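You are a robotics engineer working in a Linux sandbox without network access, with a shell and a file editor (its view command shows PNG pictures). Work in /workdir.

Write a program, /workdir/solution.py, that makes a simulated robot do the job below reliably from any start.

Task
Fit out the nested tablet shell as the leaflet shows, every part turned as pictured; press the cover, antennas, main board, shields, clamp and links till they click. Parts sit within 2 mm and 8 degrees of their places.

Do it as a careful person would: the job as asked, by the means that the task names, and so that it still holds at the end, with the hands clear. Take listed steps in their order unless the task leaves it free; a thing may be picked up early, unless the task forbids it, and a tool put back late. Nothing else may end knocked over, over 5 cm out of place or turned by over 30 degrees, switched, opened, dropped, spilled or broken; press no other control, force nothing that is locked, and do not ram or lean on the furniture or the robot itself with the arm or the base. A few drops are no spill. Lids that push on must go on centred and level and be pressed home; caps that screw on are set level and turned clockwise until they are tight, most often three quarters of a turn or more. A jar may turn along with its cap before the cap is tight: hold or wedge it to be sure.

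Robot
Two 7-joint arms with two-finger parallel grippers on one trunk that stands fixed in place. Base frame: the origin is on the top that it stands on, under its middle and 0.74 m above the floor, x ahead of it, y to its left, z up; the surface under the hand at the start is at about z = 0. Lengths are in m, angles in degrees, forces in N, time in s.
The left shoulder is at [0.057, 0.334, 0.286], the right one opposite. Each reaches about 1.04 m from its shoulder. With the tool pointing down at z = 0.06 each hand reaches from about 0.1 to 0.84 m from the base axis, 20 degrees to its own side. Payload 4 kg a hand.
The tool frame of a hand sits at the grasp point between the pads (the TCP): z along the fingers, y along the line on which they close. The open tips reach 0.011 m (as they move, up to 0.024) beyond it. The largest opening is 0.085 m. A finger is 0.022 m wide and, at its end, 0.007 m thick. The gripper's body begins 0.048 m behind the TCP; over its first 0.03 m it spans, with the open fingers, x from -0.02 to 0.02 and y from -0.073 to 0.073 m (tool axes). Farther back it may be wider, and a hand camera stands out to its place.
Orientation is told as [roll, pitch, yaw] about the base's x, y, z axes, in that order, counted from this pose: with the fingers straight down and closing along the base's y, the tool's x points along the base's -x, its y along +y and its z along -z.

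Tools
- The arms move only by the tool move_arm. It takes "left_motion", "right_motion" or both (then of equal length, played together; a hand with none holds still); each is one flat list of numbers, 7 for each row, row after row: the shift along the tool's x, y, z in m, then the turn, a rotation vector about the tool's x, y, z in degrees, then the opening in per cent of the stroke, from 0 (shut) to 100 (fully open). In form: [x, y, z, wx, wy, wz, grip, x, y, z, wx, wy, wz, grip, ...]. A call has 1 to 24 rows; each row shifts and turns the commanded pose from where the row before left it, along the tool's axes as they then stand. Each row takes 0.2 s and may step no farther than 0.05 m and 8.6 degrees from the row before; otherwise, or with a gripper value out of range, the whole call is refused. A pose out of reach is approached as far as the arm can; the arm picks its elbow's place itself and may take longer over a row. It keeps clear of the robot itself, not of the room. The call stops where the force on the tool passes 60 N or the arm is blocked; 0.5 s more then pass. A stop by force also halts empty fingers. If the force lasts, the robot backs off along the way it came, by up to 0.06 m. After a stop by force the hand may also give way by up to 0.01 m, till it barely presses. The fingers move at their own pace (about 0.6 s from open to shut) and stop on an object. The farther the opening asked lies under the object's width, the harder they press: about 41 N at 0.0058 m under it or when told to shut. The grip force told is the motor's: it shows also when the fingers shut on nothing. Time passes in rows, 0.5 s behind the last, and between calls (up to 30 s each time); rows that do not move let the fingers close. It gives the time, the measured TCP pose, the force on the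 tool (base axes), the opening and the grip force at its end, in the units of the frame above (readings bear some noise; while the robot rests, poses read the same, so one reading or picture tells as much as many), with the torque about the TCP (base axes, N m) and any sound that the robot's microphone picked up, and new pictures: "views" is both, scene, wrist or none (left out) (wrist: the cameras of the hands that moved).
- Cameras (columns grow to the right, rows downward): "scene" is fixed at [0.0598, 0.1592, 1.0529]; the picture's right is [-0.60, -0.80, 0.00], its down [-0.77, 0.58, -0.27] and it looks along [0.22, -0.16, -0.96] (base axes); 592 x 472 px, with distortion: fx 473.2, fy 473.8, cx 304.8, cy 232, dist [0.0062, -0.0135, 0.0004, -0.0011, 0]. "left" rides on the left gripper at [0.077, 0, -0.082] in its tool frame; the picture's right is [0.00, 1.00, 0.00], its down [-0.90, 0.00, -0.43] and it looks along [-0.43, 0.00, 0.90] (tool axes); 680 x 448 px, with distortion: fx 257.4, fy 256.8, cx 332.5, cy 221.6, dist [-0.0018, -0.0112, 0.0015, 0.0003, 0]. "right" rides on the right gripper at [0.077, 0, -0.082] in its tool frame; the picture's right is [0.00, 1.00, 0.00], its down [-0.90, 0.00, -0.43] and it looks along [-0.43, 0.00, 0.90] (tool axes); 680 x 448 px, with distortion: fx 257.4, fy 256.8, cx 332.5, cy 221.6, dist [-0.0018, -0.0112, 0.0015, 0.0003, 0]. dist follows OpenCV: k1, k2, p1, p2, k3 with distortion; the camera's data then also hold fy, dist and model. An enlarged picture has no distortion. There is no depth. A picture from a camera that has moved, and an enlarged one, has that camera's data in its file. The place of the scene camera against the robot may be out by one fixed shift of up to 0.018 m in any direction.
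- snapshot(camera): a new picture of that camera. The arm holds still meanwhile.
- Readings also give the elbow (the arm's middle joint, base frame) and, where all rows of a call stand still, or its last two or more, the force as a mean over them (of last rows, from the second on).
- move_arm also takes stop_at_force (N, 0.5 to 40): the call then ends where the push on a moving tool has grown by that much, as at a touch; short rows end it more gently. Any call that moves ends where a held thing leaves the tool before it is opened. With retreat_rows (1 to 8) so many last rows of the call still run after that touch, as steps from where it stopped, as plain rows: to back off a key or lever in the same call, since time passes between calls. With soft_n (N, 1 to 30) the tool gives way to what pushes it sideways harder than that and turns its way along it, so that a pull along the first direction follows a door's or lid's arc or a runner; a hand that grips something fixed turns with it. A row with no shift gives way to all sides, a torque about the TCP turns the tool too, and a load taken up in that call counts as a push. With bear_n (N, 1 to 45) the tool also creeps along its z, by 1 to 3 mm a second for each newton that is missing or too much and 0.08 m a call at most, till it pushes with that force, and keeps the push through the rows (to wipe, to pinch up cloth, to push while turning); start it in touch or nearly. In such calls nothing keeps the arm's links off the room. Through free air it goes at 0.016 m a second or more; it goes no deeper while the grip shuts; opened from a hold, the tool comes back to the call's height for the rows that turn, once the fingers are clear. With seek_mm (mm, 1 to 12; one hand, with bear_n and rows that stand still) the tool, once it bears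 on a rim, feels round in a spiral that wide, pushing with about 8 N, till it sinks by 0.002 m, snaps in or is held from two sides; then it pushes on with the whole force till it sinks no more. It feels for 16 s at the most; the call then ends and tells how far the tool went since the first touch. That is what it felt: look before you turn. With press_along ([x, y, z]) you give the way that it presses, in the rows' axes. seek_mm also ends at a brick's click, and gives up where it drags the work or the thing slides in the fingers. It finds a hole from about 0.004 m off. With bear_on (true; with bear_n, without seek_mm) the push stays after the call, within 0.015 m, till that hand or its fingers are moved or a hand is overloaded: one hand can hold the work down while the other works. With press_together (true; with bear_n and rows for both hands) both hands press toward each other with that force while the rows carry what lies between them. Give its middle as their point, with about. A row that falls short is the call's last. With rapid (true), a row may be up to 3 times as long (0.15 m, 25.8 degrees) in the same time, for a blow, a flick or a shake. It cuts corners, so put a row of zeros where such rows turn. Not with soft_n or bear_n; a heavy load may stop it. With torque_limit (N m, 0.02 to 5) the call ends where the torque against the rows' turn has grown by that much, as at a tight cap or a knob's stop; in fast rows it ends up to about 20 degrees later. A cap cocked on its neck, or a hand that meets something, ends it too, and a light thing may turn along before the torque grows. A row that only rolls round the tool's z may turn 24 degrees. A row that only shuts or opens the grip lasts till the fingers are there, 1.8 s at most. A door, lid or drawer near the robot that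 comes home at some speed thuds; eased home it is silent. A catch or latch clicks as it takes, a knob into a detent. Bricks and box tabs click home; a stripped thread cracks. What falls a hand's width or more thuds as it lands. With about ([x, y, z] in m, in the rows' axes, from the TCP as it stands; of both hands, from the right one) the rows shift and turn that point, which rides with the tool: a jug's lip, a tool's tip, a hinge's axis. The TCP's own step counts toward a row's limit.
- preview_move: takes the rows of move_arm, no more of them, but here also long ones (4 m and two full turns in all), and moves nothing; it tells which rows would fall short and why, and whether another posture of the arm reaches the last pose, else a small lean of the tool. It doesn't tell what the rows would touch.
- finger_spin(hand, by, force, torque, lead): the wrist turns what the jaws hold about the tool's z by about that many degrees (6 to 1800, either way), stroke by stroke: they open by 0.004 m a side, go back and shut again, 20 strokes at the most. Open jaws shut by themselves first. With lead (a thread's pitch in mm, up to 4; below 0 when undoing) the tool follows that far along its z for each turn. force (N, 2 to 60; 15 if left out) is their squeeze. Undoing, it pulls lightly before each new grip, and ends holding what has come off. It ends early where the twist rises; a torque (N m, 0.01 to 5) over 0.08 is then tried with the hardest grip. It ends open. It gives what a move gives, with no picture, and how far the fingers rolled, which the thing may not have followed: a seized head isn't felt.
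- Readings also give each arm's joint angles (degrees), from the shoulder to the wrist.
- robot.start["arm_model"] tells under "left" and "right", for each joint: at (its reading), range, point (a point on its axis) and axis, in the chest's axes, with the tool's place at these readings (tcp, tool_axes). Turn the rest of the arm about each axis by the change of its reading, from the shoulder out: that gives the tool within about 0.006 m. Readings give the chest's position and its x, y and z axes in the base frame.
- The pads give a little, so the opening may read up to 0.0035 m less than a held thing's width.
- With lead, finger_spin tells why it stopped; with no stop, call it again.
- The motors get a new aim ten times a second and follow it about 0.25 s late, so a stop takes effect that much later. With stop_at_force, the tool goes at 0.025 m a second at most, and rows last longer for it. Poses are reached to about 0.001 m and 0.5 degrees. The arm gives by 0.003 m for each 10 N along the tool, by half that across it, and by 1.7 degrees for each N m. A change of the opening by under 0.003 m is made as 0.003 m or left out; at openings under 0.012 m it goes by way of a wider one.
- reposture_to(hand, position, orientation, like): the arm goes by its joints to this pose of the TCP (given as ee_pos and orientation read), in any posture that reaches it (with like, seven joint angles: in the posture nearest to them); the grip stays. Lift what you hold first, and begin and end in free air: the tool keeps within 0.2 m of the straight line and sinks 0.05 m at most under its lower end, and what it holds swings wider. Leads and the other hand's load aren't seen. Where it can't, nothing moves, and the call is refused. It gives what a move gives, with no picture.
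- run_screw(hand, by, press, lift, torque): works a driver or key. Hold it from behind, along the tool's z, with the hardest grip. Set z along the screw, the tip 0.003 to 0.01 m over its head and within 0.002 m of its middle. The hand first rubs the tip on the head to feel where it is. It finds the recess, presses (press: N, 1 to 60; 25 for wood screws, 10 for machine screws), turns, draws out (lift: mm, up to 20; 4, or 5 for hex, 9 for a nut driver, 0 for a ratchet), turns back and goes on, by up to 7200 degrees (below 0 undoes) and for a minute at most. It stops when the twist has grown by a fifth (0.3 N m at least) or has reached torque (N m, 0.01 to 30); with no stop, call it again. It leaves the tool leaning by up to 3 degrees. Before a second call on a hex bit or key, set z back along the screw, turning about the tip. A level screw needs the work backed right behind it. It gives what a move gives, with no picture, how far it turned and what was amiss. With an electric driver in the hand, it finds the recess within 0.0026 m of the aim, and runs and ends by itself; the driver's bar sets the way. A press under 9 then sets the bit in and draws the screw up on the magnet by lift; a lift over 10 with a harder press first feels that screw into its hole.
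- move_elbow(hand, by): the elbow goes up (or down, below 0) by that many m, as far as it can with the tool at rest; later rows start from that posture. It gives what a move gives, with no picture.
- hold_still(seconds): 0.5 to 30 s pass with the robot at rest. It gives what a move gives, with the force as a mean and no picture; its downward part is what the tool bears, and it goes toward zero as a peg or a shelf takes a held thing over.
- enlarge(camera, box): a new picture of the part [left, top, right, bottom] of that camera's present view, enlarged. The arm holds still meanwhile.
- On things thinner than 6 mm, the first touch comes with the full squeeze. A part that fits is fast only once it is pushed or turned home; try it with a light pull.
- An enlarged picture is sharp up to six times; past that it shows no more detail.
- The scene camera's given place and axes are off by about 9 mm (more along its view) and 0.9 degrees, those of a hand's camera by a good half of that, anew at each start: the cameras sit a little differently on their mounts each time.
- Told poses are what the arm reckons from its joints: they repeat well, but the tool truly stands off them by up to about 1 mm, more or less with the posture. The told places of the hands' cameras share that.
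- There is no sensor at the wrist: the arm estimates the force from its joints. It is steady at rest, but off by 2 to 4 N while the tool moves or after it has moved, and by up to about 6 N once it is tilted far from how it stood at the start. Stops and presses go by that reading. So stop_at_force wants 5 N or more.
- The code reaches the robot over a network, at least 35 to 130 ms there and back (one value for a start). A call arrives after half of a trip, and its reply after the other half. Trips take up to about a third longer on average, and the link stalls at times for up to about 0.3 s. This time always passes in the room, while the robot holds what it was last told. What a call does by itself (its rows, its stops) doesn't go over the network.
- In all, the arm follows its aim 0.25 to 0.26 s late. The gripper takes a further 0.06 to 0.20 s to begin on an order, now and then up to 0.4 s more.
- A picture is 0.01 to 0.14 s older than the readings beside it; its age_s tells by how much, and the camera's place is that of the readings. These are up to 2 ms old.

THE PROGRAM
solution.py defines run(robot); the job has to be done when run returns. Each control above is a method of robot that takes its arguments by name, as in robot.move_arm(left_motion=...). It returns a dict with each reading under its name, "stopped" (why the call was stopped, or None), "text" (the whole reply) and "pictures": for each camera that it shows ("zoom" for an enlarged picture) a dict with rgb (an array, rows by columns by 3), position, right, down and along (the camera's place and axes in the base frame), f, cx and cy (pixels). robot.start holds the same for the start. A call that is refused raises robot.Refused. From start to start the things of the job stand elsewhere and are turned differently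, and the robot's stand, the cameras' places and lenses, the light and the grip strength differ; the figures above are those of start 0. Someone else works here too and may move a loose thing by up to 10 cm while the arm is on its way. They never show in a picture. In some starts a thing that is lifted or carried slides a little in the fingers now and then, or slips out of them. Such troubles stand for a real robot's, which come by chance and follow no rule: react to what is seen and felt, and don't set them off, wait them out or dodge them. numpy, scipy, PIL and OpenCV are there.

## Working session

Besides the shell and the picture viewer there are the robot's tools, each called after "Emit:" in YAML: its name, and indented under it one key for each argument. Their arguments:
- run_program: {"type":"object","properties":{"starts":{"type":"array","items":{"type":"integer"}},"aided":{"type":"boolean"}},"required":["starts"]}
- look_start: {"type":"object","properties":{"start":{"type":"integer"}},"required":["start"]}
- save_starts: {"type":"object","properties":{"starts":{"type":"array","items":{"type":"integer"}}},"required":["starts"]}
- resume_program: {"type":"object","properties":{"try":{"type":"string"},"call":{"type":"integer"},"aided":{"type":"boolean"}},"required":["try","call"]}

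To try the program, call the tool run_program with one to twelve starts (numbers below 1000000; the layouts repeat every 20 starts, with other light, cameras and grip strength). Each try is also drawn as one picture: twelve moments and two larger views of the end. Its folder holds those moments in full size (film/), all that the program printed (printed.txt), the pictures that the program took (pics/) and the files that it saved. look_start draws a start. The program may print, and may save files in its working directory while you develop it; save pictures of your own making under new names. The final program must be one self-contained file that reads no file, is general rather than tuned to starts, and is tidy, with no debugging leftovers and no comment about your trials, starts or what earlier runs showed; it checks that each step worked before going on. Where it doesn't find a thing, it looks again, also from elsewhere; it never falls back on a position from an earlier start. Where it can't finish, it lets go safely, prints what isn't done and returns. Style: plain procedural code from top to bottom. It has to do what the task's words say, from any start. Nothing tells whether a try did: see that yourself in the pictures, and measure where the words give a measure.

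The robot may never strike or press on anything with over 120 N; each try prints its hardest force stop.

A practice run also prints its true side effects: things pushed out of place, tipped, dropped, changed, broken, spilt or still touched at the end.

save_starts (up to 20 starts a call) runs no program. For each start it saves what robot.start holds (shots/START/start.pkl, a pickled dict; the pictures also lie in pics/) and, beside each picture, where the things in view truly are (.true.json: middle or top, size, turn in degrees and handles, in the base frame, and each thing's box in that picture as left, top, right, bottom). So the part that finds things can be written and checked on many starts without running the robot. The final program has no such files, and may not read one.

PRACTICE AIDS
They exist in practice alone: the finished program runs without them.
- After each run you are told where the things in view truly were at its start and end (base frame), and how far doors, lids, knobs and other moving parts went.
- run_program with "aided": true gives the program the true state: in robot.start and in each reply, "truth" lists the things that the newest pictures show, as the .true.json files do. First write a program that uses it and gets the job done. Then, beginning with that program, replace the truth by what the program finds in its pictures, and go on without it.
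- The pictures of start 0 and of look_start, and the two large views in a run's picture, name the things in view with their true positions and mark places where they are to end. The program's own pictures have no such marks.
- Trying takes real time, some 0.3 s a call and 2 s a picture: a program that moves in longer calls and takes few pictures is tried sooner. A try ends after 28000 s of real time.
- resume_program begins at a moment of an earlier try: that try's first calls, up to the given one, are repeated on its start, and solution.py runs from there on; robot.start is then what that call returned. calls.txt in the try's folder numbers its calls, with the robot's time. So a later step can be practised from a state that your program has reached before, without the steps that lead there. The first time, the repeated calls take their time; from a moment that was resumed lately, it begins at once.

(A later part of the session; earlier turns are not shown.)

```bash
cd /workdir && cat src/a_motion.py src/b_shell.py
```

```text
"""Fits out the nested tablet shell in the order of the leaflet.

Each hand camera is first fitted to the brass inserts of the shell, and both mats are looked over for the parts.
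Each part is then measured in two close pictures, carried to its seat, looked at there and pressed home.
A part that is lost on the way is looked for, turned upright if it has tumbled, and taken anew.
Lengths are in mm, angles in degrees and forces in N.
"""
from collections import Counter, namedtuple
from functools import lru_cache
from itertools import product
from types import SimpleNamespace

import cv2
import numpy as np
from scipy.ndimage import gaussian_filter1d, maximum_filter1d
from scipy.optimize import least_squares
from scipy.spatial.transform import Rotation

# A frame maps its own points to the base: origin + axes @ point.
Frame = namedtuple("Frame", "origin axes")
# A pose of a hand: its TCP, its turn about the vertical, its lean about the closing line and the slope of that line.
Pose = namedtuple("Pose", "position yaw lean roll", defaults=[0.0, 0.0])

UP = np.array([0.0, 0.0, 1.0])
ORIGIN = Frame(np.zeros(3), np.eye(3))
FINGERS_DOWN = np.diag([-1.0, 1.0, -1.0])
STROKE = 85.0
CLEAR_HEIGHT = 65.0
UPPER_ARM, FOREARM, WRIST_BEHIND = 420.8, 314.3, 309.5
WRIST_REACH = (252.0, 715.0)
LEAST_SHOULDER_BEND, LEAST_WRIST_BEND = np.radians([12, 5])
WRIST_DEAD_ZONE = 25.0
# How far the fingertips reach beyond the TCP at these openings.
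TIP_GAPS = [0.0, 12.0, 21.0, 30.0, 45.0, 50.5, 69.0, 85.0]
TIP_REACH = [23.9, 24.0, 23.8, 23.3, 21.6, 20.6, 16.3, 10.8]
# The outermost points of a hand in its tool frame: fingertips, knuckles, camera and wrist.
HAND_OUTLINE = np.array([(x, y * side, z) for side in (-1, 1) for x, y, z in (
    (11, 40, 20), (-11, 40, 20), (20, 73, -48), (-20, 73, -48), (98, 20, -68), (50, 50, -140), (-50, 50, -140))])
CAMERA_SEAT = np.array([77.0, 0.0, -82.0])
# Ways to look at a point: so many degrees further ahead, so many aside, and with the hand leaning so.
OTHER_SIGHTS = [(0, 0, 0), (-12, 0, 0), (13, 0, 0), (26, 0, 0), (0, 12, 0), (0, -12, 0), (0, 24, 0), (0, -24, 0),
                (16, 0, -15), (26, 0, -25), (18, 24, -15), (18, -24, -15), (36, 0, -35), (30, 24, -30), (30, -24, -30)]


class Trouble(Exception):
    """A step did not work out."""


class Missing(Trouble):
    """A part is not where it was thought to be."""


class OutOfSight(Missing):
    """A hand cannot bring its camera over a place."""


# ---------------------------------------------------------------- geometry

def turn(axis, degrees):
    return Rotation.from_euler(axis, degrees, degrees=True).as_matrix()


def small_turn(vector):
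    return Rotation.from_rotvec(vector, degrees=True).as_matrix()


def wrap(degrees, period=360.0):
    return (degrees + period / 2) % period - period / 2


def leg(hypotenuse, other_leg):
    return np.sqrt(max(hypotenuse ** 2 - other_leg ** 2, 0))


def level_frame(x, y, z, yaw):
    return Frame(np.array([x, y, z], float), turn("z", yaw))


def yaw_of(frame):
    return np.degrees(np.arctan2(frame.axes[1, 0], frame.axes[0, 0]))


def tilt_of(frame):
    return np.degrees(np.arccos(np.clip(frame.axes[2, 2], -1, 1)))


def outward(frame, points):
    return frame.origin + np.asarray(points, float) @ frame.axes.T


def inward(frame, points):
    return (np.asarray(points, float) - frame.origin) @ frame.axes


def compose(outer, inner):
    return Frame(outward(outer, inner.origin), outer.axes @ inner.axes)


def relative(outer, frame):
    return Frame(inward(outer, frame.origin), outer.axes.T @ frame.axes)


def at_level(frame, level):
    return frame._replace(origin=np.array([*frame.origin[:2], level]))


def levelled(frame):
    return level_frame(*frame.origin, yaw_of(frame))


def nudged(frame, change):
    return compose(frame, Frame(np.asarray(change[:3], float), small_turn(change[3:])))


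def corners(half_x, half_y, z=0.0):
    return np.array([[-half_x, -half_y, z], [half_x, -half_y, z], [half_x, half_y, z], [-half_x, half_y, z]])


def lowest_level(frame, size):
    return outward(frame, corners(size[0] / 2, size[1] / 2))[:, 2].min()


# ---------------------------------------------------------------- moving the hands

def tool_frame(pose):
    return Frame(np.asarray(pose.position, float), turn("ZYX", pose[1:]) @ FINGERS_DOWN)


def pose_of(tool):
    return Pose(tool.origin, *Rotation.from_matrix(tool.axes @ FINGERS_DOWN).as_euler("ZYX", degrees=True))


def raised(pose, by):
    return pose._replace(position=pose.position + UP * by)


def at_height(pose, z):
    return raised(pose, z - pose.position[2])


def make_hand(robot, name):
    """The record of one arm: its readings, its last aim and what is known of its camera."""
    start = robot.start
    shoulder = np.add(start["chest position"], start["arm_model"][name]["point"][1]) * 1000
    hand = SimpleNamespace(robot=robot, name=name, side=1 if name == "left" else -1, shoulder=shoulder,
                           opening=STROKE, tip_error=0.0, shell=None, parked=False, clicked=False)
    take_reading(hand, start)
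    hand.aim = hand.tool
    hand.lens = start["pictures"][name]
    hand.mount = relative(hand.tool, told_camera(hand.lens))
    hand.mount_error = ORIGIN
    pose = pose_of(hand.tool)
    winding = bearing(hand, pose) + 180 - hand.side * hand.joints[6]
    hand.pose = pose._replace(yaw=winding + wrap(pose.yaw - winding))
    return hand


def take_reading(hand, reply):
    axes = turn("xyz", reply[hand.name + "_orientation"]) @ FINGERS_DOWN
    hand.tool = Frame(np.array(reply[hand.name + "_ee_pos"]) * 1000, axes)
    hand.gap = reply[hand.name + "_finger_gap"] * 1000
    hand.squeeze = reply[hand.name + "_gripper_force"]
    hand.force = np.array(reply[hand.name + "_contact_force"])
    hand.joints = reply[hand.name + "_joint angles"]
    hand.clicked |= "snap" in reply["text"] or "click" in reply["text"]


def tip_reach(hand, gap):
    return np.interp(gap, TIP_GAPS, TIP_REACH) + hand.tip_error


def wrist_from_shoulder(hand, pose):
    return outward(tool_frame(pose), [0, 0, -WRIST_BEHIND]) - hand.shoulder


def bearing(hand, pose):
    x, y, _ = wrist_from_shoulder(hand, pose)
    return np.degrees(np.arctan2(y, x))


def unwound(hand, pose):
    """The same pose with its yaw counted so that the last joint stays inside its range on the way."""
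    base = bearing(hand, pose)
    return pose._replace(yaw=base + (pose.yaw - base) % 360)


def clear_of_room(hand, pose):
    """Whether the hand keeps off the leaflet that leans behind the shell, and off the ends of the bench."""
    if hand.shell is None:
        return True
    x, y, z = inward(hand.shell, outward(tool_frame(pose), HAND_OUTLINE)).T
    return bool(np.all((np.abs(x) < 640) & (y < np.where(np.abs(x) < 290, 135 + z / 2, 350))))


def clear_of_other_arm(hand, pose):
    """Whether the wrist keeps off the other arm, which leans forward when it is parked, and the hand off its foot."""
    tool, foot = tool_frame(pose), hand.shoulder[:2] * [1, -1]
    return (np.linalg.norm(outward(tool, [0, 0, -WRIST_BEHIND])[:2] - foot - [35, 0]) > 128
            and np.linalg.norm(outward(tool, HAND_OUTLINE)[:, :2] - foot, axis=1).min() > 80)


def out_of_range(hand, pose):
    """How far the wrist is too far out (above 0) or too far in (below 0).
    Too far in is also where the upper arm would stand upright, or the hand come in line with the forearm."""
    x, y, z = wrist_from_shoulder(hand, pose)
    radius = np.hypot(x, y)
    near, far = (leg(reach, z) for reach in WRIST_REACH)
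    upper, fore = LEAST_SHOULDER_BEND, LEAST_WRIST_BEND + np.arcsin(tool_frame(pose).axes[:2, 2] @ [x, y] / radius)
    near = max(near, UPPER_ARM * np.sin(upper) + leg(FOREARM, UPPER_ARM * np.cos(upper) - z),
               FOREARM * np.sin(fore) + leg(UPPER_ARM, FOREARM * np.cos(fore) + z))
    return radius - np.clip(radius, near, far)


def within_reach(hand, pose):
    return (out_of_range(hand, pose) == 0 and clear_of_room(hand, pose) and clear_of_other_arm(hand, pose)
            and abs(wrap(pose.yaw - bearing(hand, pose))) >= WRIST_DEAD_ZONE)


def path(hand, start, goal, step, angle):
    """Tool frames from start to goal: a straight line, bent where the wrist would come too near or too far."""
    at_ends = [0, out_of_range(hand, start), out_of_range(hand, goal)]
    line = np.linspace([*start.position, *start[1:]], [*goal.position, *goal[1:]], 40)
    for row in line[1:-1]:
        pose = Pose(row[:3], *row[3:])
        excess = out_of_range(hand, pose)
        row[:3] -= turn("z", bearing(hand, pose))[:, 0] * (excess - np.clip(excess, min(at_ends), max(at_ends)))
    steps = np.diff(line, axis=0)
    lengths = np.maximum(np.linalg.norm(steps[:, :3], axis=1) / step, np.linalg.norm(steps[:, 3:], axis=1) / angle)
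    gone = np.cumsum([0, *(lengths + 1e-9)])
    stops = np.linspace(0, gone[-1], int(np.ceil(gone[-1])) + 1)[1:]
    rows = np.column_stack([np.interp(stops, gone, column) for column in line.T])
    return [tool_frame(Pose(row[:3], *row[3:])) for row in rows]


def rows_along(start, frames, opening):
    rows = []
    for before, frame in zip([start] + frames, frames):
        step = relative(before, frame)
        spin = Rotation.from_matrix(step.axes).as_rotvec(degrees=True)
        rows += [*(step.origin / 1000), *spin, np.clip(100 * opening / STROKE, 0, 100)]
    return [float(value) for value in rows]


def send(hand, frames, **options):
    """Moves the tool through these frames; gives the reason if it stops short."""
    hand.parked = False
    for first in range(0, len(frames), 24):
        batch = frames[first:first + 24]
        motion = {hand.name + "_motion": rows_along(hand.aim, batch, hand.opening)}
        reply = hand.robot.move_arm(**motion, views="none", **options)
        take_reading(hand, reply)
        hand.aim = batch[-1]
        if reply["stopped"] or "out of reach" in reply["text"]:
            hand.aim, hand.pose = hand.tool, unwound(hand, pose_of(hand.tool))
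            return reply["stopped"] or "out of reach"
    return None


def trust_reading(hand, share):
    """In free air the measured pose tells where the robot's own aim lies."""
    error = relative(hand.aim, hand.tool)
    spin = Rotation.from_matrix(error.axes).as_rotvec(degrees=True)
    hand.aim = compose(hand.aim, Frame(error.origin * share, small_turn(spin * share)))


def move(hand, goal, step=35.0, **options):
    """One move to the goal, which may end in contact."""
    goal = unwound(hand, goal)
    frames = path(hand, hand.pose, goal, step, 7.5)
    hand.pose = goal
    return send(hand, frames, **options)


def go(hand, goal, step=35.0, across=5.0, upward=5.0):
    """Moves through free air and checks that the hand got there; it aims anew till it is within these bounds."""
    for _ in range(12):
        drift = 5 + 0.02 * np.linalg.norm(goal.position - hand.pose.position)
        stopped = move(hand, goal, step)
        miss = hand.tool.origin - goal.position
        if stopped or np.linalg.norm(miss) > drift or np.linalg.norm(hand.force) > 15:
            raise Trouble(f"the {hand.name} hand did not get through ({stopped or 'something holds it back'})")
        trust_reading(hand, 1 - 1.2 / max(np.linalg.norm(miss), 2))
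        if np.all(np.abs(miss) <= [across, across, upward]):
            break


def stages(hand, goal, height):
    """The poses on the way to a goal: up to a free height, across, and down."""
    height = max(height, min(goal.position[2], hand.pose.position[2]))
    return ([at_height(hand.pose, height)] * int(hand.pose.position[2] < height - 1)
            + [at_height(goal, height)] * int(goal.position[2] < height) + [goal])


def travel(hand, goal, height=CLEAR_HEIGHT):
    for pose in stages(hand, goal, height):
        go(hand, pose)


def set_opening(hand, opening):
    hand.opening = opening
    send(hand, [hand.aim])


def can_follow(hand, poses):
    """Whether the arm can travel to the first of these poses and go on through the others, clear of the rest of the robot."""
    def frames_through(poses, coarseness):
        poses = [unwound(hand, pose) for pose in poses]
        return [frame for start, goal in zip(poses, poses[1:])
                for frame in path(hand, start, goal, 35 * coarseness, 7.5 * coarseness)]

    if not (all(within_reach(hand, pose) for pose in poses)
            and all(clear_of_room(hand, pose_of(frame)) for frame in frames_through(poses, 4))):
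        return False
    for coarseness in (1, 2, 3, 5, 8):
        frames = frames_through([hand.pose, *stages(hand, poses[0], CLEAR_HEIGHT), *poses[1:]], coarseness)
        if len(frames) <= 24:
            break
    motion = {hand.name + "_motion": rows_along(hand.aim, frames[:24], hand.opening)}
    try:
        return "fall short" not in hand.robot.preview_move(**motion)["text"]
    except hand.robot.Refused:
        return False


def askew(hand, degrees):
    """Whether the elbow has wandered to one side by so much, or over the shoulder."""
    return abs(hand.joints[2]) > degrees or hand.joints[1] < 0


def park(hand):
    """Takes the hand high up in front of its shoulder, clear of the work and of the other arm, with the elbow upright."""
    if hand.parked:
        return
    poses = {angle: Pose(hand.shoulder + turn("z", hand.side * angle) @ [405, 0, 195], 180.0) for angle in (0, 10, 20)}
    angle = max(angle for angle, pose in poses.items() if angle == 0 or hand.shell and within_reach(hand, pose))
    move(hand, at_height(hand.pose, max(hand.pose.position[2], 110.0)))
    move(hand, poses[angle])
    if askew(hand, 25) or hand.pose.position[2] != poses[angle].position[2]:
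        try:
            take_reading(hand, hand.robot.reposture_to(hand=hand.name, position=list(poses[angle].position / 1000),
                                                       orientation=[0, 0, 180], like=[-angle, 15, 0, 58, 0, 107, angle]))
        except hand.robot.Refused:
            take_reading(hand, hand.robot.move_elbow(hand=hand.name, by=0.2))
        hand.aim, hand.pose = hand.tool, unwound(hand, pose_of(hand.tool))
    if np.linalg.norm(hand.tool.origin - poses[angle].position) > 20:
        raise Trouble(f"the {hand.name} hand does not get out of the way")
    hand.parked = True


def take_turn(hand, hands):
    """Gives the bench to one hand."""
    for each in sorted(hands, key=lambda each: each is hand):
        if each is not hand or askew(each, 55):
            park(each)


# ---------------------------------------------------------------- pictures

def told_camera(picture):
    left, _, right = np.linalg.svd(np.array([picture["right"], picture["down"], picture["along"]]).T)
    return Frame(np.array(picture["position"]) * 1000, left @ right)


def make_view(hand, picture):
    """A picture with its camera's frame; the camera's place is reckoned from the TCP, on which it rides."""
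    axes = told_camera(picture).axes
    told = Frame(hand.tool.origin + axes @ hand.mount.axes.T @ hand.mount.origin, axes)
    return SimpleNamespace(image=picture["rgb"], told=told, camera=compose(told, hand.mount_error), tool=hand.tool,
                           focal=np.array([picture["f"], picture.get("fy", picture["f"])]), dist=picture.get("dist"),
                           centre=np.array([picture["cx"], picture["cy"]]) - 0.5)


def project(view, points):
    seen = inward(view.camera, points)
    flat = seen[..., :2] / np.maximum(seen[..., 2:], 1.0)
    if view.dist is not None:
        k1, k2, p1, p2, k3 = view.dist
        x, y = flat[..., 0], flat[..., 1]
        r2 = np.minimum(x * x + y * y, 3.0)
        radial = 1 + r2 * (k1 + r2 * (k2 + r2 * k3))
        flat = np.stack([x * radial + 2 * p1 * x * y + p2 * (r2 + 2 * x * x),
                         y * radial + p1 * (r2 + 2 * y * y) + 2 * p2 * x * y], -1)
    return flat * view.focal + view.centre


def sample(view, points):
    """The colours at a grid of points, and which of them lie in the picture."""
    pixels = project(view, points).astype(np.float32)
    height, width = view.image.shape[:2]
    inside = np.all((pixels > 1) & (pixels < [width - 2, height - 2]), -1)
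    colours = cv2.remap(view.image.astype(np.float32), pixels[..., 0], pixels[..., 1], cv2.INTER_LINEAR)
    return colours, inside


def plan_grid(half_x, half_y, pitch):
    x = np.arange(-round(half_x / pitch), round(half_x / pitch) + 1) * pitch
    y = np.arange(-round(half_y / pitch), round(half_y / pitch) + 1) * pitch
    return np.stack(np.broadcast_arrays(x[None, :], y[:, None], 0.0), -1)


def wide_view(hand):
    return make_view(hand, hand.robot.snapshot(camera=hand.name)["pictures"][hand.name])


def close_view(hand, points):
    """An enlarged picture that takes in these points, as far as the camera sees them, once the arm is at rest."""
    take_reading(hand, hand.robot.hold_still(seconds=0.5))
    whole = make_view(hand, hand.lens)
    whole.camera = compose(compose(hand.tool, hand.mount), hand.mount_error)
    pixels = project(whole, points)
    size = np.array(whole.image.shape[1::-1])
    low, high = np.clip(pixels.min(0), 0, size), np.clip(pixels.max(0), 0, size)
    extent = np.maximum(high - low, size / 6)
    low = np.clip((low + high - extent) / 2, 0, size - extent)
    box = [int(value) for value in (*low, *(low + extent))]
    return make_view(hand, hand.robot.enlarge(camera=hand.name, box=box)["pictures"]["zoom"])


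def pose_to_see(point, yaw, lean, height, ahead, aside):
    """The pose at which the camera sees the point so many degrees ahead of straight down, and so many aside."""
    sight = turn("z", yaw) @ [np.tan(np.radians(ahead)), np.tan(np.radians(aside)), -1]
    camera = point - sight * (height - CAMERA_SEAT[2] - point[2])
    return Pose(camera - outward(tool_frame(Pose(ORIGIN.origin, yaw, lean)), CAMERA_SEAT), yaw, lean)


def across_body(hand, pose):
    """By how many degrees the arm reaches farther over to the other side than is easy."""
    return max(-hand.side * bearing(hand, pose) - 65, 0)


def viewpoints(hand, point, yaw, height, ahead=7, turns=(0, 45, -45, 90, -90, 135, -135, 180)):
    """The poses from which the camera sees a point, each with how far it is from the one asked for."""
    options = []
    for turned, higher, (further, aside, lean) in product(turns, (0, 40, 80, 120, 160), OTHER_SIGHTS):
        pose = pose_to_see(point, yaw + turned, lean, height + higher, ahead + further, aside)
        if within_reach(hand, pose):
            degrees = abs(aside) + abs(further) - lean / 2 + across_body(hand, pose)
            options.append((abs(turned) / 90 + higher / 40 + degrees / 11, pose))
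    return options


def go_to_look(hand, options):
    """Goes with open fingers to the cheapest of these poses that the arm can get to."""
    for _, pose in sorted(options, key=lambda option: option[0])[:12]:
        if can_follow(hand, [pose]):
            hand.opening = STROKE
            return travel(hand, pose)
    raise OutOfSight(f"the {hand.name} camera cannot get there")

# ---------------------------------------------------------------- the shell

FLOOR = 13.5
BOSSES = np.array([(-22, -67), (12, -67), (72, -66), (110, -64), (-111, -30), (-111, 30),
                   (20, 67), (72, 66), (110, 64)], float)
BOSSES = np.column_stack([BOSSES, np.full(len(BOSSES), 2.75)])


def spot_rectangle(grey, grid, half, bands, step):
    """Where a rectangle fits a plan picture best, and how well; 'bands' tells how bright it is up to how far out."""
    reach = np.hypot(*half) + max(bands)
    points = plan_grid(reach, reach, np.linalg.norm(grid[0, 1] - grid[0, 0]))
    best = (0.0, None)
    for yaw in np.arange(-180, 0, step):
        band = np.digitize((np.abs(points @ turn("z", yaw))[..., :2] - half).max(-1), list(bands))
        pattern = np.float32([*bands.values(), 0])[band]
        fit = cv2.matchTemplate(np.float32(grey), pattern, cv2.TM_CCOEFF_NORMED, mask=np.float32(band < len(bands)))
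        fit[~np.isfinite(fit) | (fit > 1)] = 0
        row, column = np.add(np.unravel_index(fit.argmax(), fit.shape), len(points) // 2)
        if fit.max() > best[0]:
            best = (fit.max(), level_frame(*grid[row, column], yaw))
    return best


def spot_nest(view):
    """The rough frame of the nest, a light rim round a dark shell, up to half a turn."""
    grid = plan_grid(350, 650, 2.0) + [*view.camera.origin[:2], FLOOR]
    colours, inside = sample(view, grid)
    grey = np.where(inside, colours.min(-1), np.median(colours[inside]))
    fit, nest = spot_rectangle(grey, grid, (118, 73), {0: 0.0, 14: 1.0, 24: 0.1}, 3.0)
    if fit < 0.5:
        raise Trouble("the nest does not show")
    return nest


def peak_offset(before, at, after):
    return 0.5 * (before - after) / np.minimum(before - 2 * at + after, -1e-9)


def find_bosses(view, shell, search):
    """The shell's brass inserts that show in the view: their numbers and the rays to them."""
    pitch, half = 0.15, 18
    radius = np.linalg.norm(plan_grid(half * pitch, half * pitch, pitch), axis=-1)
    ring = cv2.GaussianBlur(((radius > 0.7) & (radius < 1.65)).astype(np.float32), (0, 0), 1.5)
    numbers, rays = [], []
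    for number, boss in enumerate(BOSSES):
        grid = outward(shell, boss + plan_grid(search + half * pitch, search + half * pitch, pitch))
        colours, inside = sample(view, grid)
        brass = colours[..., 0] - colours[..., 2] + 0.3 * colours.mean(-1)
        fit = cv2.matchTemplate(brass, ring, cv2.TM_CCOEFF_NORMED)
        fit *= cv2.erode(inside.astype(np.uint8), np.ones(ring.shape, np.uint8))[half:-half, half:-half]
        row, column = np.unravel_index(fit.argmax(), fit.shape)
        if fit[row, column] > 0.78 and 0 < min(row, column) and max(row, column) < len(fit) - 1:
            fine = [peak_offset(*fit[row, column - 1:column + 2]), peak_offset(*fit[row - 1:row + 2, column]), 0]
            ray = inward(view.camera, grid[row + half, column + half] + shell.axes @ fine * pitch)
            numbers.append(number)
            rays.append(ray[:2] / ray[2])
    return np.array(numbers, int), np.reshape(rays, (-1, 2))


def boss_misses(camera, shell, numbers, rays):
    """How far, in mm across the line of sight, the inserts lie from the rays to them."""
    seen = inward(camera, outward(shell, BOSSES[numbers]))
    return seen[:, :2] - rays * seen[:, 2:]


def adjust_camera(hand, sightings):
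    """Fits the camera's true seat on the hand and the shell's frame to all sightings of the inserts."""
    def unpack(values):
        mount_error = Frame(values[:3], small_turn(values[3:6]))
        shell = level_frame(*(hand.shell.origin + [*values[6:8], 0]), yaw_of(hand.shell) + values[8])
        return mount_error, shell, values[9:].reshape(-1, 6)

    def misses(values):
        mount_error, shell, arm_errors = unpack(values)
        found = []
        for (told, numbers, rays), error in zip(sightings, arm_errors):
            camera = compose(told, mount_error)
            camera = Frame(camera.origin + error[:3], small_turn(error[3:]) @ camera.axes)
            found.append(boss_misses(camera, shell, numbers, rays).ravel() / 0.05)
        priors = [values[:3] / 6, values[3:6] / 0.6, (arm_errors / [0.3, 0.3, 0.2, 0.06, 0.06, 0.03]).ravel()]
        return np.concatenate(found + priors)

    solution = least_squares(misses, np.zeros(9 + 6 * len(sightings)), loss="soft_l1", f_scale=2.0)
    hand.mount_error, hand.shell, _ = unpack(solution.x)
    return 0.05 * np.median(np.abs(solution.fun[:sum(rays.size for _, _, rays in sightings)]))


def calibrate(hand, shell):
    """Looks at the shell from several sides, to learn where it and this hand's camera truly are."""
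    hand.shell, sightings = shell, []
    for angle, height in ((0, 170), (45, 220), (90, 210), (135, 220), (180, 170), (225, 220), (270, 210), (315, 220)):
        if len(sightings) == 5:
            break
        try:
            yaw = yaw_of(shell) % 180 - 90 + hand.side * angle
            go_to_look(hand, viewpoints(hand, hand.shell.origin, yaw, height, turns=[0]))
        except OutOfSight:
            continue
        view = close_view(hand, outward(hand.shell, corners(130, 85)))
        options = [hand.shell]
        if not sightings:
            options.append(compose(hand.shell, level_frame(0, 0, 0, 180)))
        results = [find_bosses(view, option, 13.0) for option in options]
        best = int(np.argmax([len(numbers) for numbers, _ in results]))
        if len(results[best][0]) >= (4 if sightings else 6):
            hand.shell = options[best]
            sightings.append((view.told, *results[best]))
            miss = adjust_camera(hand, sightings)
    if len(sightings) < 3 or miss > 0.15:
        raise Trouble(f"the {hand.name} camera does not see the shell well enough")


def feel_floor(hand):
    """Touches the shell's floor with the shut fingers, which tells their true height."""
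    for spot in ((19, 31, 0), (19, -31, 0), (-73, 0, 0)):
        for angle in (90, 180):
            above = Pose(outward(hand.shell, spot) + UP * (TIP_REACH[0] + 4), yaw_of(hand.shell) + angle * hand.side)
            if can_follow(hand, [above]):
                hand.opening = 0.0
                travel(hand, above, 90.0)
                move(hand, raised(above, -6.5), step=1.5)
                hand.tip_error = hand.tool.origin[2] + 0.1 - FLOOR - TIP_REACH[0]
                move(hand, raised(above, 30))
                if abs(hand.tip_error) > 1.8:
                    raise Trouble("the shell's floor is not where the camera sees it")
                return
    raise Trouble(f"the {hand.name} hand does not reach the shell")


def find_shell(hands):
    """Looks down from several places until the nest shows, and fits both arms to the shell in it."""
    for x, y in ((400, 100), (400, -100), (400, 300), (400, -300), (460, 150), (360, -100)):
        hand = hands[0] if y > 0 else hands[1]
        pose = Pose(np.array([x, y, 340.0]), 0.0, 15.0)
        pose = pose._replace(yaw=hand.side * max(0, hand.side * bearing(hand, pose) + 35))
        try:
            take_turn(hand, hands)
            if not can_follow(hand, [pose]):
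                continue
            travel(hand, pose, 250.0)
            shell = spot_nest(wide_view(hand))
            for each in sorted(hands, key=lambda each: each.parked):
                take_turn(each, hands)
                calibrate(each, shell)
                feel_floor(each)
                shell = each.shell
            return
        except Trouble as trouble:
            print(f"{trouble}; looking from elsewhere")
            for each in hands:
                each.shell = None
    raise Trouble("the shell is nowhere to be seen")
```

```bash
cd /workdir && cat src/c_parts.py
```

```text
# ---------------------------------------------------------------- what the parts look like

# A mark is a block or disc of one colour, in the axes that its part has when fitted, with z = 0 at the part's foot.
Mark = namedtuple("Mark", "x y half_x half_y bottom top colour round")
# The first mark of a kind is its body. 'period' is the least turn after which it looks the same, 'skirt' is how far
# its foot hangs down round the stand that it lies on, 'handle' is where to grip it if the body is too thin,
# 'ribbon' tells that one dangles from it, and 'slant' is the shift and turn of the marks against its frame.
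Kind = namedtuple("Kind", "name size period marks skirt handle ribbon slant", defaults=[0.0, None, False, (0,) * 6])

MAT, TABLE, SHELL_GREY = (150, 160, 172), (60, 90, 80), (62, 62, 70)
BLACK, STEEL, WHITE, CREAM = (48, 47, 46), (180, 175, 172), (215, 210, 208), (215, 205, 180)
BEIGE, GOLD, ORANGE, RED = (170, 157, 132), (175, 150, 85), (195, 105, 50), (180, 52, 50)


def block(x, y, length, width, bottom, top, colour):
    return Mark(x, y, length / 2, width / 2, bottom, top, colour, False)


def patch(x, y, length, width, height, colour):
    return block(x, y, length, width, height, height, colour)


def disc(x, y, diameter, bottom, top, colour):
    return Mark(x, y, diameter / 2, diameter / 2, bottom, top, colour, True)


def shield(name, width, colour):
    holes = [disc(x, y * (width / 2 - 4), 1.2, 3, 3, BLACK) for x in (-10, 10) for y in (-1, 1)]
    return Kind(name, (28, width, 3), 180, (block(0, 0, 28, width, 0, 3, colour), *holes), skirt=2.0)


CHARGING_BOARD = Kind("charging board", (25, 44, 3), 360, (
    block(0, 0, 25, 44, 0, 1.4, (40, 38, 36)), block(5.5, 17.9, 12.6, 6.4, 1.4, 2.6, BEIGE),
    block(-7.2, 14.4, 8.4, 13, 1.4, 2.6, STEEL), block(-2.3, 0.2, 7, 14.4, 1.4, 2.6, STEEL),
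    block(-8.5, -14.5, 6.2, 13, 1.4, 2.6, BEIGE), block(6.8, -18, 9.8, 6.4, 1.4, 2.6, STEEL),
    block(9.1, 0, 7.6, 8.6, 1.4, 3, STEEL), block(-9.1, 0, 3.6, 12.5, 1.4, 2.4, CREAM),
    disc(8.3, 11.5, 5.5, 1.4, 1.4, BEIGE), disc(8.3, -11.5, 5.5, 1.4, 1.4, BEIGE), disc(-1.1, -18.1, 4.6, 1.4, 2, STEEL)),
    ribbon=True)
COVER = Kind("port cover", (12, 30, 5), 180, (
    block(0, 0, 12, 30, 0, 5, (215, 205, 192)), disc(0, 12, 2.6, 5, 5, STEEL), disc(0, -12, 2.6, 5, 5, STEEL)))
SPEAKER = Kind("speaker", (20, 30, 6), 180, (
    block(0, 0, 19.7, 29.7, 0.8, 5.2, BLACK), block(0, 0, 15, 23, 5.5, 6, STEEL), patch(0, 0, 10.6, 18.4, 6, (58, 60, 68)),
    patch(0, 0, 6, 14, 6, STEEL)))
MOTOR = Kind("motor", (12, 12, 5), 0, (disc(0, 0, 12, 0, 5, STEEL), disc(0, 0, 8.8, 5, 5, RED)))
JACK = Kind("headphone jack", (14, 12, 6), 360, (
    block(0, 0, 14, 12, 0, 6, (70, 155, 80)), patch(0, 2.45, 5.2, 7.1, 6, BLACK),
    *[patch(x, -4.3, 2.6, 2.8, 6, GOLD) for x in (-4.6, 0, 4.6)]))
KEYS = Kind("volume keys", (24, 12, 6), 360, (
    block(0, -1.7, 24, 8.6, 0, 6, ORANGE), *[block(x, 4.3, 10.8, 3.4, 1, 5, STEEL) for x in (-5.9, 5.9)]))
FRONT_CAMERA = Kind("front camera", (12, 12, 6), 90, (
    block(0, 0, 12, 12, 0, 4.5, BLACK), disc(0, 0, 7.8, 6, 6, STEEL), disc(0, 0, 3.9, 6, 6, (35, 65, 150))))
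REAR_CAMERA = Kind("rear camera", (14, 14, 6), 90, (
    block(0, 0, 14, 14, 0, 5.5, (200, 155, 50)), patch(0, 0, 8, 8, 6, (225, 200, 125))))
ANTENNA = Kind("antenna", (26, 14, 5), 180, (
    block(0, 0, 26, 14, 0, 5, (62, 100, 175)), *[patch(x, 0, 1.3, 9.3, 5, GOLD) for x in (-9, -4.5, 0, 4.5, 9)],
    *[patch(x, y, 4.5, 1.3, 5, GOLD) for x, y in ((-6.75, 4), (-2.25, -4), (2.25, 4), (6.75, -4))]))
MAIN_BOARD = Kind("main board", (50, 88, 4), 360, (
    block(0, 0, 50, 88, 0, 1.6, (35, 100, 55)), block(-17, 0, 16, 14, 1.6, 4, STEEL),
    block(21.5, 0, 7, 14, 1.6, 4, CREAM), block(20, 33, 5.2, 8.2, 1.6, 2.5, CREAM),
    block(20, -33, 5.2, 8.2, 1.6, 2.5, CREAM), patch(-3, 24, 26, 24, 3.5, STEEL), patch(-3, 24, 23.3, 21.3, 3.5, BLACK),
    patch(-3, -22, 26, 16, 3.5, STEEL), patch(-3, -22, 23.3, 13.3, 3.5, BLACK)),
    handle=block(0, 0, 50, 14, 0, 2.2, STEEL))
LARGE_SHIELD = shield("large shield", 26, (205, 202, 198))
SMALL_SHIELD = shield("small shield", 18, (200, 112, 55))
CLAMP = Kind("ribbon clamp", (10, 24, 6), 180, (
    block(0, 0, 10, 24, 0, 6, (210, 180, 45)), disc(0, 9, 2.6, 6, 6, STEEL), disc(0, -9, 2.6, 6, 6, STEEL)))
CELL = Kind("battery cell", (90, 44, 4), 360, (
    block(0, 0, 89.6, 43.6, 0, 4, (170, 168, 168)), block(-40.1, 0, 9.4, 43.6, 0, 4, (205, 140, 35)),
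    patch(4.55, 0, 74.2, 38.3, 4, WHITE), patch(4.55, -4.7, 74.2, 1.45, 4, (55, 90, 160))))
LINK = Kind("battery link", (39, 12, 4), 360, (
    block(0, 0, 39, 12, 2, 4, RED), block(-15, 0, 9, 12, 0, 4, BLACK), patch(15.3, 0, 5.6, 9.1, 4, STEEL)),
    skirt=1.0)
TUMBLED_LINKS = (
    Kind(LINK.name, (12, 39, 4), 360, (block(0, 0, 12, 39, 0, 2.5, RED), block(0, 15, 12, 9, 0, 3, BLACK))),
    Kind(LINK.name, (4, 39, 12), 360, (block(0, 0, 2.5, 39, 0, 12, RED), block(0, 15, 4, 9, 0, 12, BLACK))))


def postures(kind):
    """A part as it looks upright and, if it is small enough to tumble, upside down and on its side.
    Lying so, it is a block that is to be turned over about y: about its long side or, if it is too thin to stand, its short one."""
    height, body = kind.size[2], kind.marks[0]
    (across, along), thickness = sorted(kind.size[:2], reverse=height < 4), body.top - body.bottom
    if len(kind.marks) == 1 or max(kind.size) > 40:
        return [kind]
    if kind is LINK:
        return [kind, *TUMBLED_LINKS]
    colour = BLACK if kind is REAR_CAMERA else body.colour
    underside = block(0, 0, across, along, height - body.top, height - body.bottom, colour)._replace(round=body.round)
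    found = [kind, Kind(kind.name, (across, along, height), min(kind.period, 180), (underside,))]
    if thickness >= 4:
        found.append(Kind(kind.name, (thickness, along, across), 180, (block(0, 0, thickness, along, 0, across, body.colour),)))
    if kind is KEYS:
        buttons = [block(0, y, 4.6, 10.8, 8.4, across, STEEL) for y in (-5.9, 5.9)]
        found.append(found[-1]._replace(marks=(block(0, 0, thickness, along, 0, 8.4, ORANGE), *buttons)))
    return found


def turn_from(kind, frame, goal):
    """The least turn after which a part at one frame looks as it would at the other."""
    return wrap(yaw_of(relative(frame, goal)), kind.period) if kind.period else 0.0


def aligned(kind, frame, model):
    """Of the frames at which a part looks the same as at this one, the one that is turned most like the model."""
    return nudged(frame, [0, 0, 0, 0, 0, yaw_of(relative(frame, model)) + turn_from(kind, model, frame)])


def topmost_marks(kind, points):
    """The number of the mark that shows at each point from above, or -1 beside the part."""
    numbers = np.full(points.shape[:-1], -1)
    for number, mark in enumerate(kind.marks):
        x, y = np.abs(points[..., 0] - mark.x) / mark.half_x, np.abs(points[..., 1] - mark.y) / mark.half_y
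        numbers[(np.hypot(x, y) if mark.round else np.maximum(x, y)) < 1] = number
    return numbers


def paint(kind, points, ground):
    return np.array([mark.colour for mark in kind.marks] + [ground], np.float32)[topmost_marks(kind, points)]


def rim_of(mark, spacing):
    """Points along a mark's outline and the outward directions there."""
    if mark.round:
        angles = np.linspace(0, 2 * np.pi, max(8, int(6.3 * mark.half_x / spacing)), endpoint=False)
        normals = np.column_stack([np.cos(angles), np.sin(angles)])
        return [mark.x, mark.y] + normals * mark.half_x, normals
    points, normals, half = [], [], np.array([mark.half_x, mark.half_y])
    for normal in np.array([(1.0, 0), (-1, 0), (0, 1), (0, -1)]):
        span = half @ np.abs(normal[::-1]) - 0.5
        count = round(2 * span / spacing)
        for along in (np.arange(count) + 0.5) / max(count, 1) * 2 * span - span:
            points.append([mark.x, mark.y] + normal * half + normal[::-1] * along)
            normals.append(normal)
    return np.array(points), np.array(normals)


@lru_cache(maxsize=None)
def edges_of(kind):
    """Where the colour changes: points at the edges' tops, outward directions, and how far the sides go down."""
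    found = []
    for number, mark in enumerate(kind.marks):
        points, normals = rim_of(mark, max(0.7, max(kind.size) / 40))
        inner, outer = (points + normals * step for step in (-0.2, 0.2))
        shows = (topmost_marks(kind, inner) == number) & (topmost_marks(kind, outer) < number)
        shows &= np.any(paint(kind, inner, MAT) != paint(kind, outer, MAT), axis=-1)
        beside = np.array([other.top for other in kind.marks] + [0])[topmost_marks(kind, outer)]
        depths = mark.top - np.clip(beside, mark.bottom, mark.top)
        found += [(*point, mark.top, *normal, 0, depth)
                  for point, normal, depth in zip(points[shows], normals[shows], depths[shows])]
    found, slant = np.array(found), nudged(ORIGIN, kind.slant)
    return outward(slant, found[:, :3]), found[:, 3:6] @ slant.axes.T, found[:, 6]


# ---------------------------------------------------------------- finding parts in pictures

def tones(colours):
    """Brightness and two hues, such that more or less light only shifts the first."""
    red, green, blue = np.moveaxis(np.log(colours + 20), -1, 0)
    return np.stack([(red + green + blue) / 6, red - blue, green - (red + blue) / 2], -1).astype(np.float32)


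def spot_parts(view, kind, middle, half, ground, count):
    """The likeliest rough frames of a part, with their scores, in a square round the middle frame and in its plane."""
    pitch = np.clip(max(kind.size) / 30, 0.8, 2.0)
    grid = plan_grid(half + max(kind.size), half + max(kind.size), pitch / 2)[:-1, :-1]
    colours, inside = sample(view, outward(middle, grid + UP * kind.size[2]))
    colours[~inside] = np.median(colours[inside], axis=0) if inside.any() else 0
    picture = tones(cv2.resize(colours, None, fx=0.5, fy=0.5, interpolation=cv2.INTER_AREA))
    radius = np.hypot(*kind.size[:2]) / 2 + 4
    yaws = np.arange(0, kind.period or 1, 6.0 if max(kind.size) > 35 else 10.0)
    fits = []
    for yaw in yaws:
        points = plan_grid(radius, radius, pitch) @ turn("z", yaw)
        pattern = tones(cv2.GaussianBlur(paint(kind, points, ground), (0, 0), 0.7))
        mask = np.all(np.abs(points[..., :2]) < np.array(kind.size[:2]) / 2 + 3.5, -1).astype(np.float32)
        pattern = (pattern - pattern[mask > 0].mean(0)) * mask[..., None]
        spread = cv2.filter2D((picture ** 2).sum(-1), -1, mask) - (cv2.filter2D(picture, -1, mask) ** 2).sum(-1) / mask.sum()
        match = sum(cv2.filter2D(picture[..., n], -1, pattern[..., n]) for n in range(3))
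        fits.append(2 * match / (np.maximum(spread, 0) + (pattern ** 2).sum()))
    best, which, places = np.max(fits, axis=0), np.argmax(fits, axis=0), grid[::2, ::2] + [pitch / 4, pitch / 4, 0]
    best[np.abs(places).max(-1) > half] = -1
    found = []
    for _ in range(count):
        at = np.unravel_index(best.argmax(), best.shape)
        found.append((best[at], compose(middle, level_frame(*places[at], yaws[which[at]]))))
        best[np.linalg.norm(places - places[at], axis=-1) < min(kind.size[:2])] = -1
    return found


def edge_profiles(view, kind, frame, offsets):
    """How sharply, beyond the grain, the colour changes across each edge of the part, and how each edge shifts as it moves."""
    points, normals, depths = edges_of(kind)
    eye = inward(frame, view.camera.origin)
    side_shows = np.sum((eye - points) * normals, -1) > 0
    points = points - np.outer(depths * side_shows, UP)
    colours, inside = sample(view, outward(frame, points[:, None] + offsets[:, None] * normals[:, None]))
    step = offsets[1] - offsets[0]
    blur = max(0.12, 0.8 * np.linalg.norm(eye) / view.focal[0])
    slope = gaussian_filter1d(np.log(colours + 20), blur / step, axis=1, order=1) * 2.5 * blur / step
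    rays = points - eye
    facing = normals - np.outer(np.sum(rays * normals, -1) / rays[:, 2], UP)
    strength, seen = np.linalg.norm(slope, axis=-1) * inside, inside[:, len(offsets) // 2]
    grain = min(2 * np.percentile(strength, 25), 0.07)
    return np.maximum(strength - grain, 0)[seen], np.hstack([facing, np.radians(np.cross(points, facing))])[seen]


def slide_onto_edges(view, kind, frame, shift, angle):
    """Tries all shifts and turns of the part in its own plane, up to these sizes, and gives the best."""
    step, radius = 0.1, np.hypot(*kind.size[:2]) / 2
    count = int((1.5 * shift + np.radians(angle) * radius) / step) + 6
    strength, rates = edge_profiles(view, kind, frame, np.arange(-count, count + 1) * step)
    if not len(strength):
        return frame
    strength = maximum_filter1d(strength / (strength + 0.15), 3, axis=1)
    shifts = np.arange(-shift, shift + 0.01, 0.25)
    turns = np.linspace(-angle, angle, 2 * int(np.radians(angle) * radius / 0.3) + 3) if kind.period else [0.0]
    tries = np.stack(np.meshgrid(shifts, shifts, turns), -1).reshape(-1, 3)
    scores = sum(row[np.rint(tries @ rate[[0, 1, 5]] / step).astype(int) + count] for row, rate in zip(strength, rates))
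    x, y, yaw = tries[np.argmax(scores)]
    return nudged(frame, [x, y, 0, 0, 0, yaw])


def settle_on_edges(views, kind, frame, freedom):
    """Fits the frame to the nearest edges, as far as 'freedom' lets it shift and turn; also gives the share that fit."""
    offsets = np.linspace(-1.5, 1.5, 61)
    freedom = np.array(freedom, float) * [1, 1, 1, 1, 1, kind.period > 0] + 1e-3
    total = np.zeros(6)
    for width in (0.45, 0.35, 0.25, 0.25):
        strength, rates = map(np.concatenate, zip(*[edge_profiles(view, kind, frame, offsets) for view in views]))
        peaks = (strength >= maximum_filter1d(strength, 3, axis=1)) & (strength > 0.04)
        worth = peaks * strength / (strength + 0.15) * np.exp(-0.5 * (offsets / width) ** 2)
        misses, weights = offsets[worth.argmax(1)], worth.max(1, initial=0) / 0.3 ** 2
        change = np.linalg.solve(rates.T * weights @ rates + np.diag(freedom ** -2),
                                 rates.T @ (weights * misses) - total * freedom ** -2)
        frame, total = nudged(frame, change), total + change
    fitting = np.sum((weights > 0) & (np.abs(misses) < 0.26))
    return frame, fitting / max(len(misses), 0.6 * len(views) * len(edges_of(kind)[0]))


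def fit_part(view, kind, guess, shift, angle):
    """The part's frame near a guess in the same plane, and the share of its edges that the picture bears out."""
    frame = slide_onto_edges(view, kind, guess, shift, angle)
    frame = slide_onto_edges(view, kind, frame, 1.0, 2.0)
    return settle_on_edges([view], kind, frame, (2, 2, 0, 0, 0, 3))


def either_way(kind, frame):
    """The frame, and those turns of it in which the part has much the same outline and yet looks different."""
    step = 90 if np.ptp(kind.size[:2]) < 3 else 180
    return [nudged(frame, [0, 0, 0, 0, 0, yaw]) for yaw in range(0, kind.period or 1, step)]


def edge_support(view, kind, frame, facing=None):
    """How strongly the picture shows edges just where the part would have them: all, or those that face one way."""
    offsets = np.linspace(-1.0, 1.0, 21)
    strength, rates = edge_profiles(view, kind, frame, offsets)
    if facing is not None:
        strength = strength[rates[:, :2] @ facing > 0.7]
    worth = strength / (strength + 0.1) * np.exp(-0.5 * (offsets / 0.35) ** 2)
    return worth.max(1).sum() / max(len(worth), 1)


def vagueness(views, kind, frame):
    """By how much pictures fail to show what tells a part from its likes: the marks on it or, if it is plain, all its sides."""
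    if len(kind.marks) == 1:
        sides = [[edge_support(view, kind, frame, facing) for facing in ((1, 0), (-1, 0), (0, 1), (0, -1))] for view in views]
        return max(0.6 - np.min(sides, axis=1).mean(), 0)
    contrast = np.ptp(tones(np.array([mark.colour for mark in kind.marks])), axis=0).max()
    marks = max(edge_support(view, kind._replace(marks=kind.marks[1:]), frame) for view in views)
    return max(min(0.35 + contrast, 0.62) - marks, 0)


def colour_miss(view, kind, frame):
    """How far the part's colours lie from those in the picture, whatever the light; marks too fine to show don't count."""
    points = plan_grid(kind.size[0] / 2, kind.size[1] / 2, max(kind.size) / 60).reshape(1, -1, 3)
    numbers = topmost_marks(kind, points)
    points[..., 2] = np.array([mark.top for mark in kind.marks])[numbers]
    colours, inside = sample(view, outward(frame, points))
    pixel = np.linalg.norm(frame.origin - view.camera.origin) / view.focal[0]
    shown = {}
    for number, mark in enumerate(kind.marks):
        if np.sum(inside & (numbers == number)) > 20 and min(mark.half_x, mark.half_y) > 2 * pixel:
            shown.setdefault(mark.colour, []).extend(colours[inside & (numbers == number)])
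    if not shown:
        return np.inf
    lit = np.minimum(np.geomspace(0.3, 2.2, 21)[:, None, None] * list(shown), 255)
    misses = tones(np.array([np.median(seen, axis=0) for seen in shown.values()])) - tones(lit)
    return np.linalg.norm(misses, axis=-1).mean(-1).min()
```

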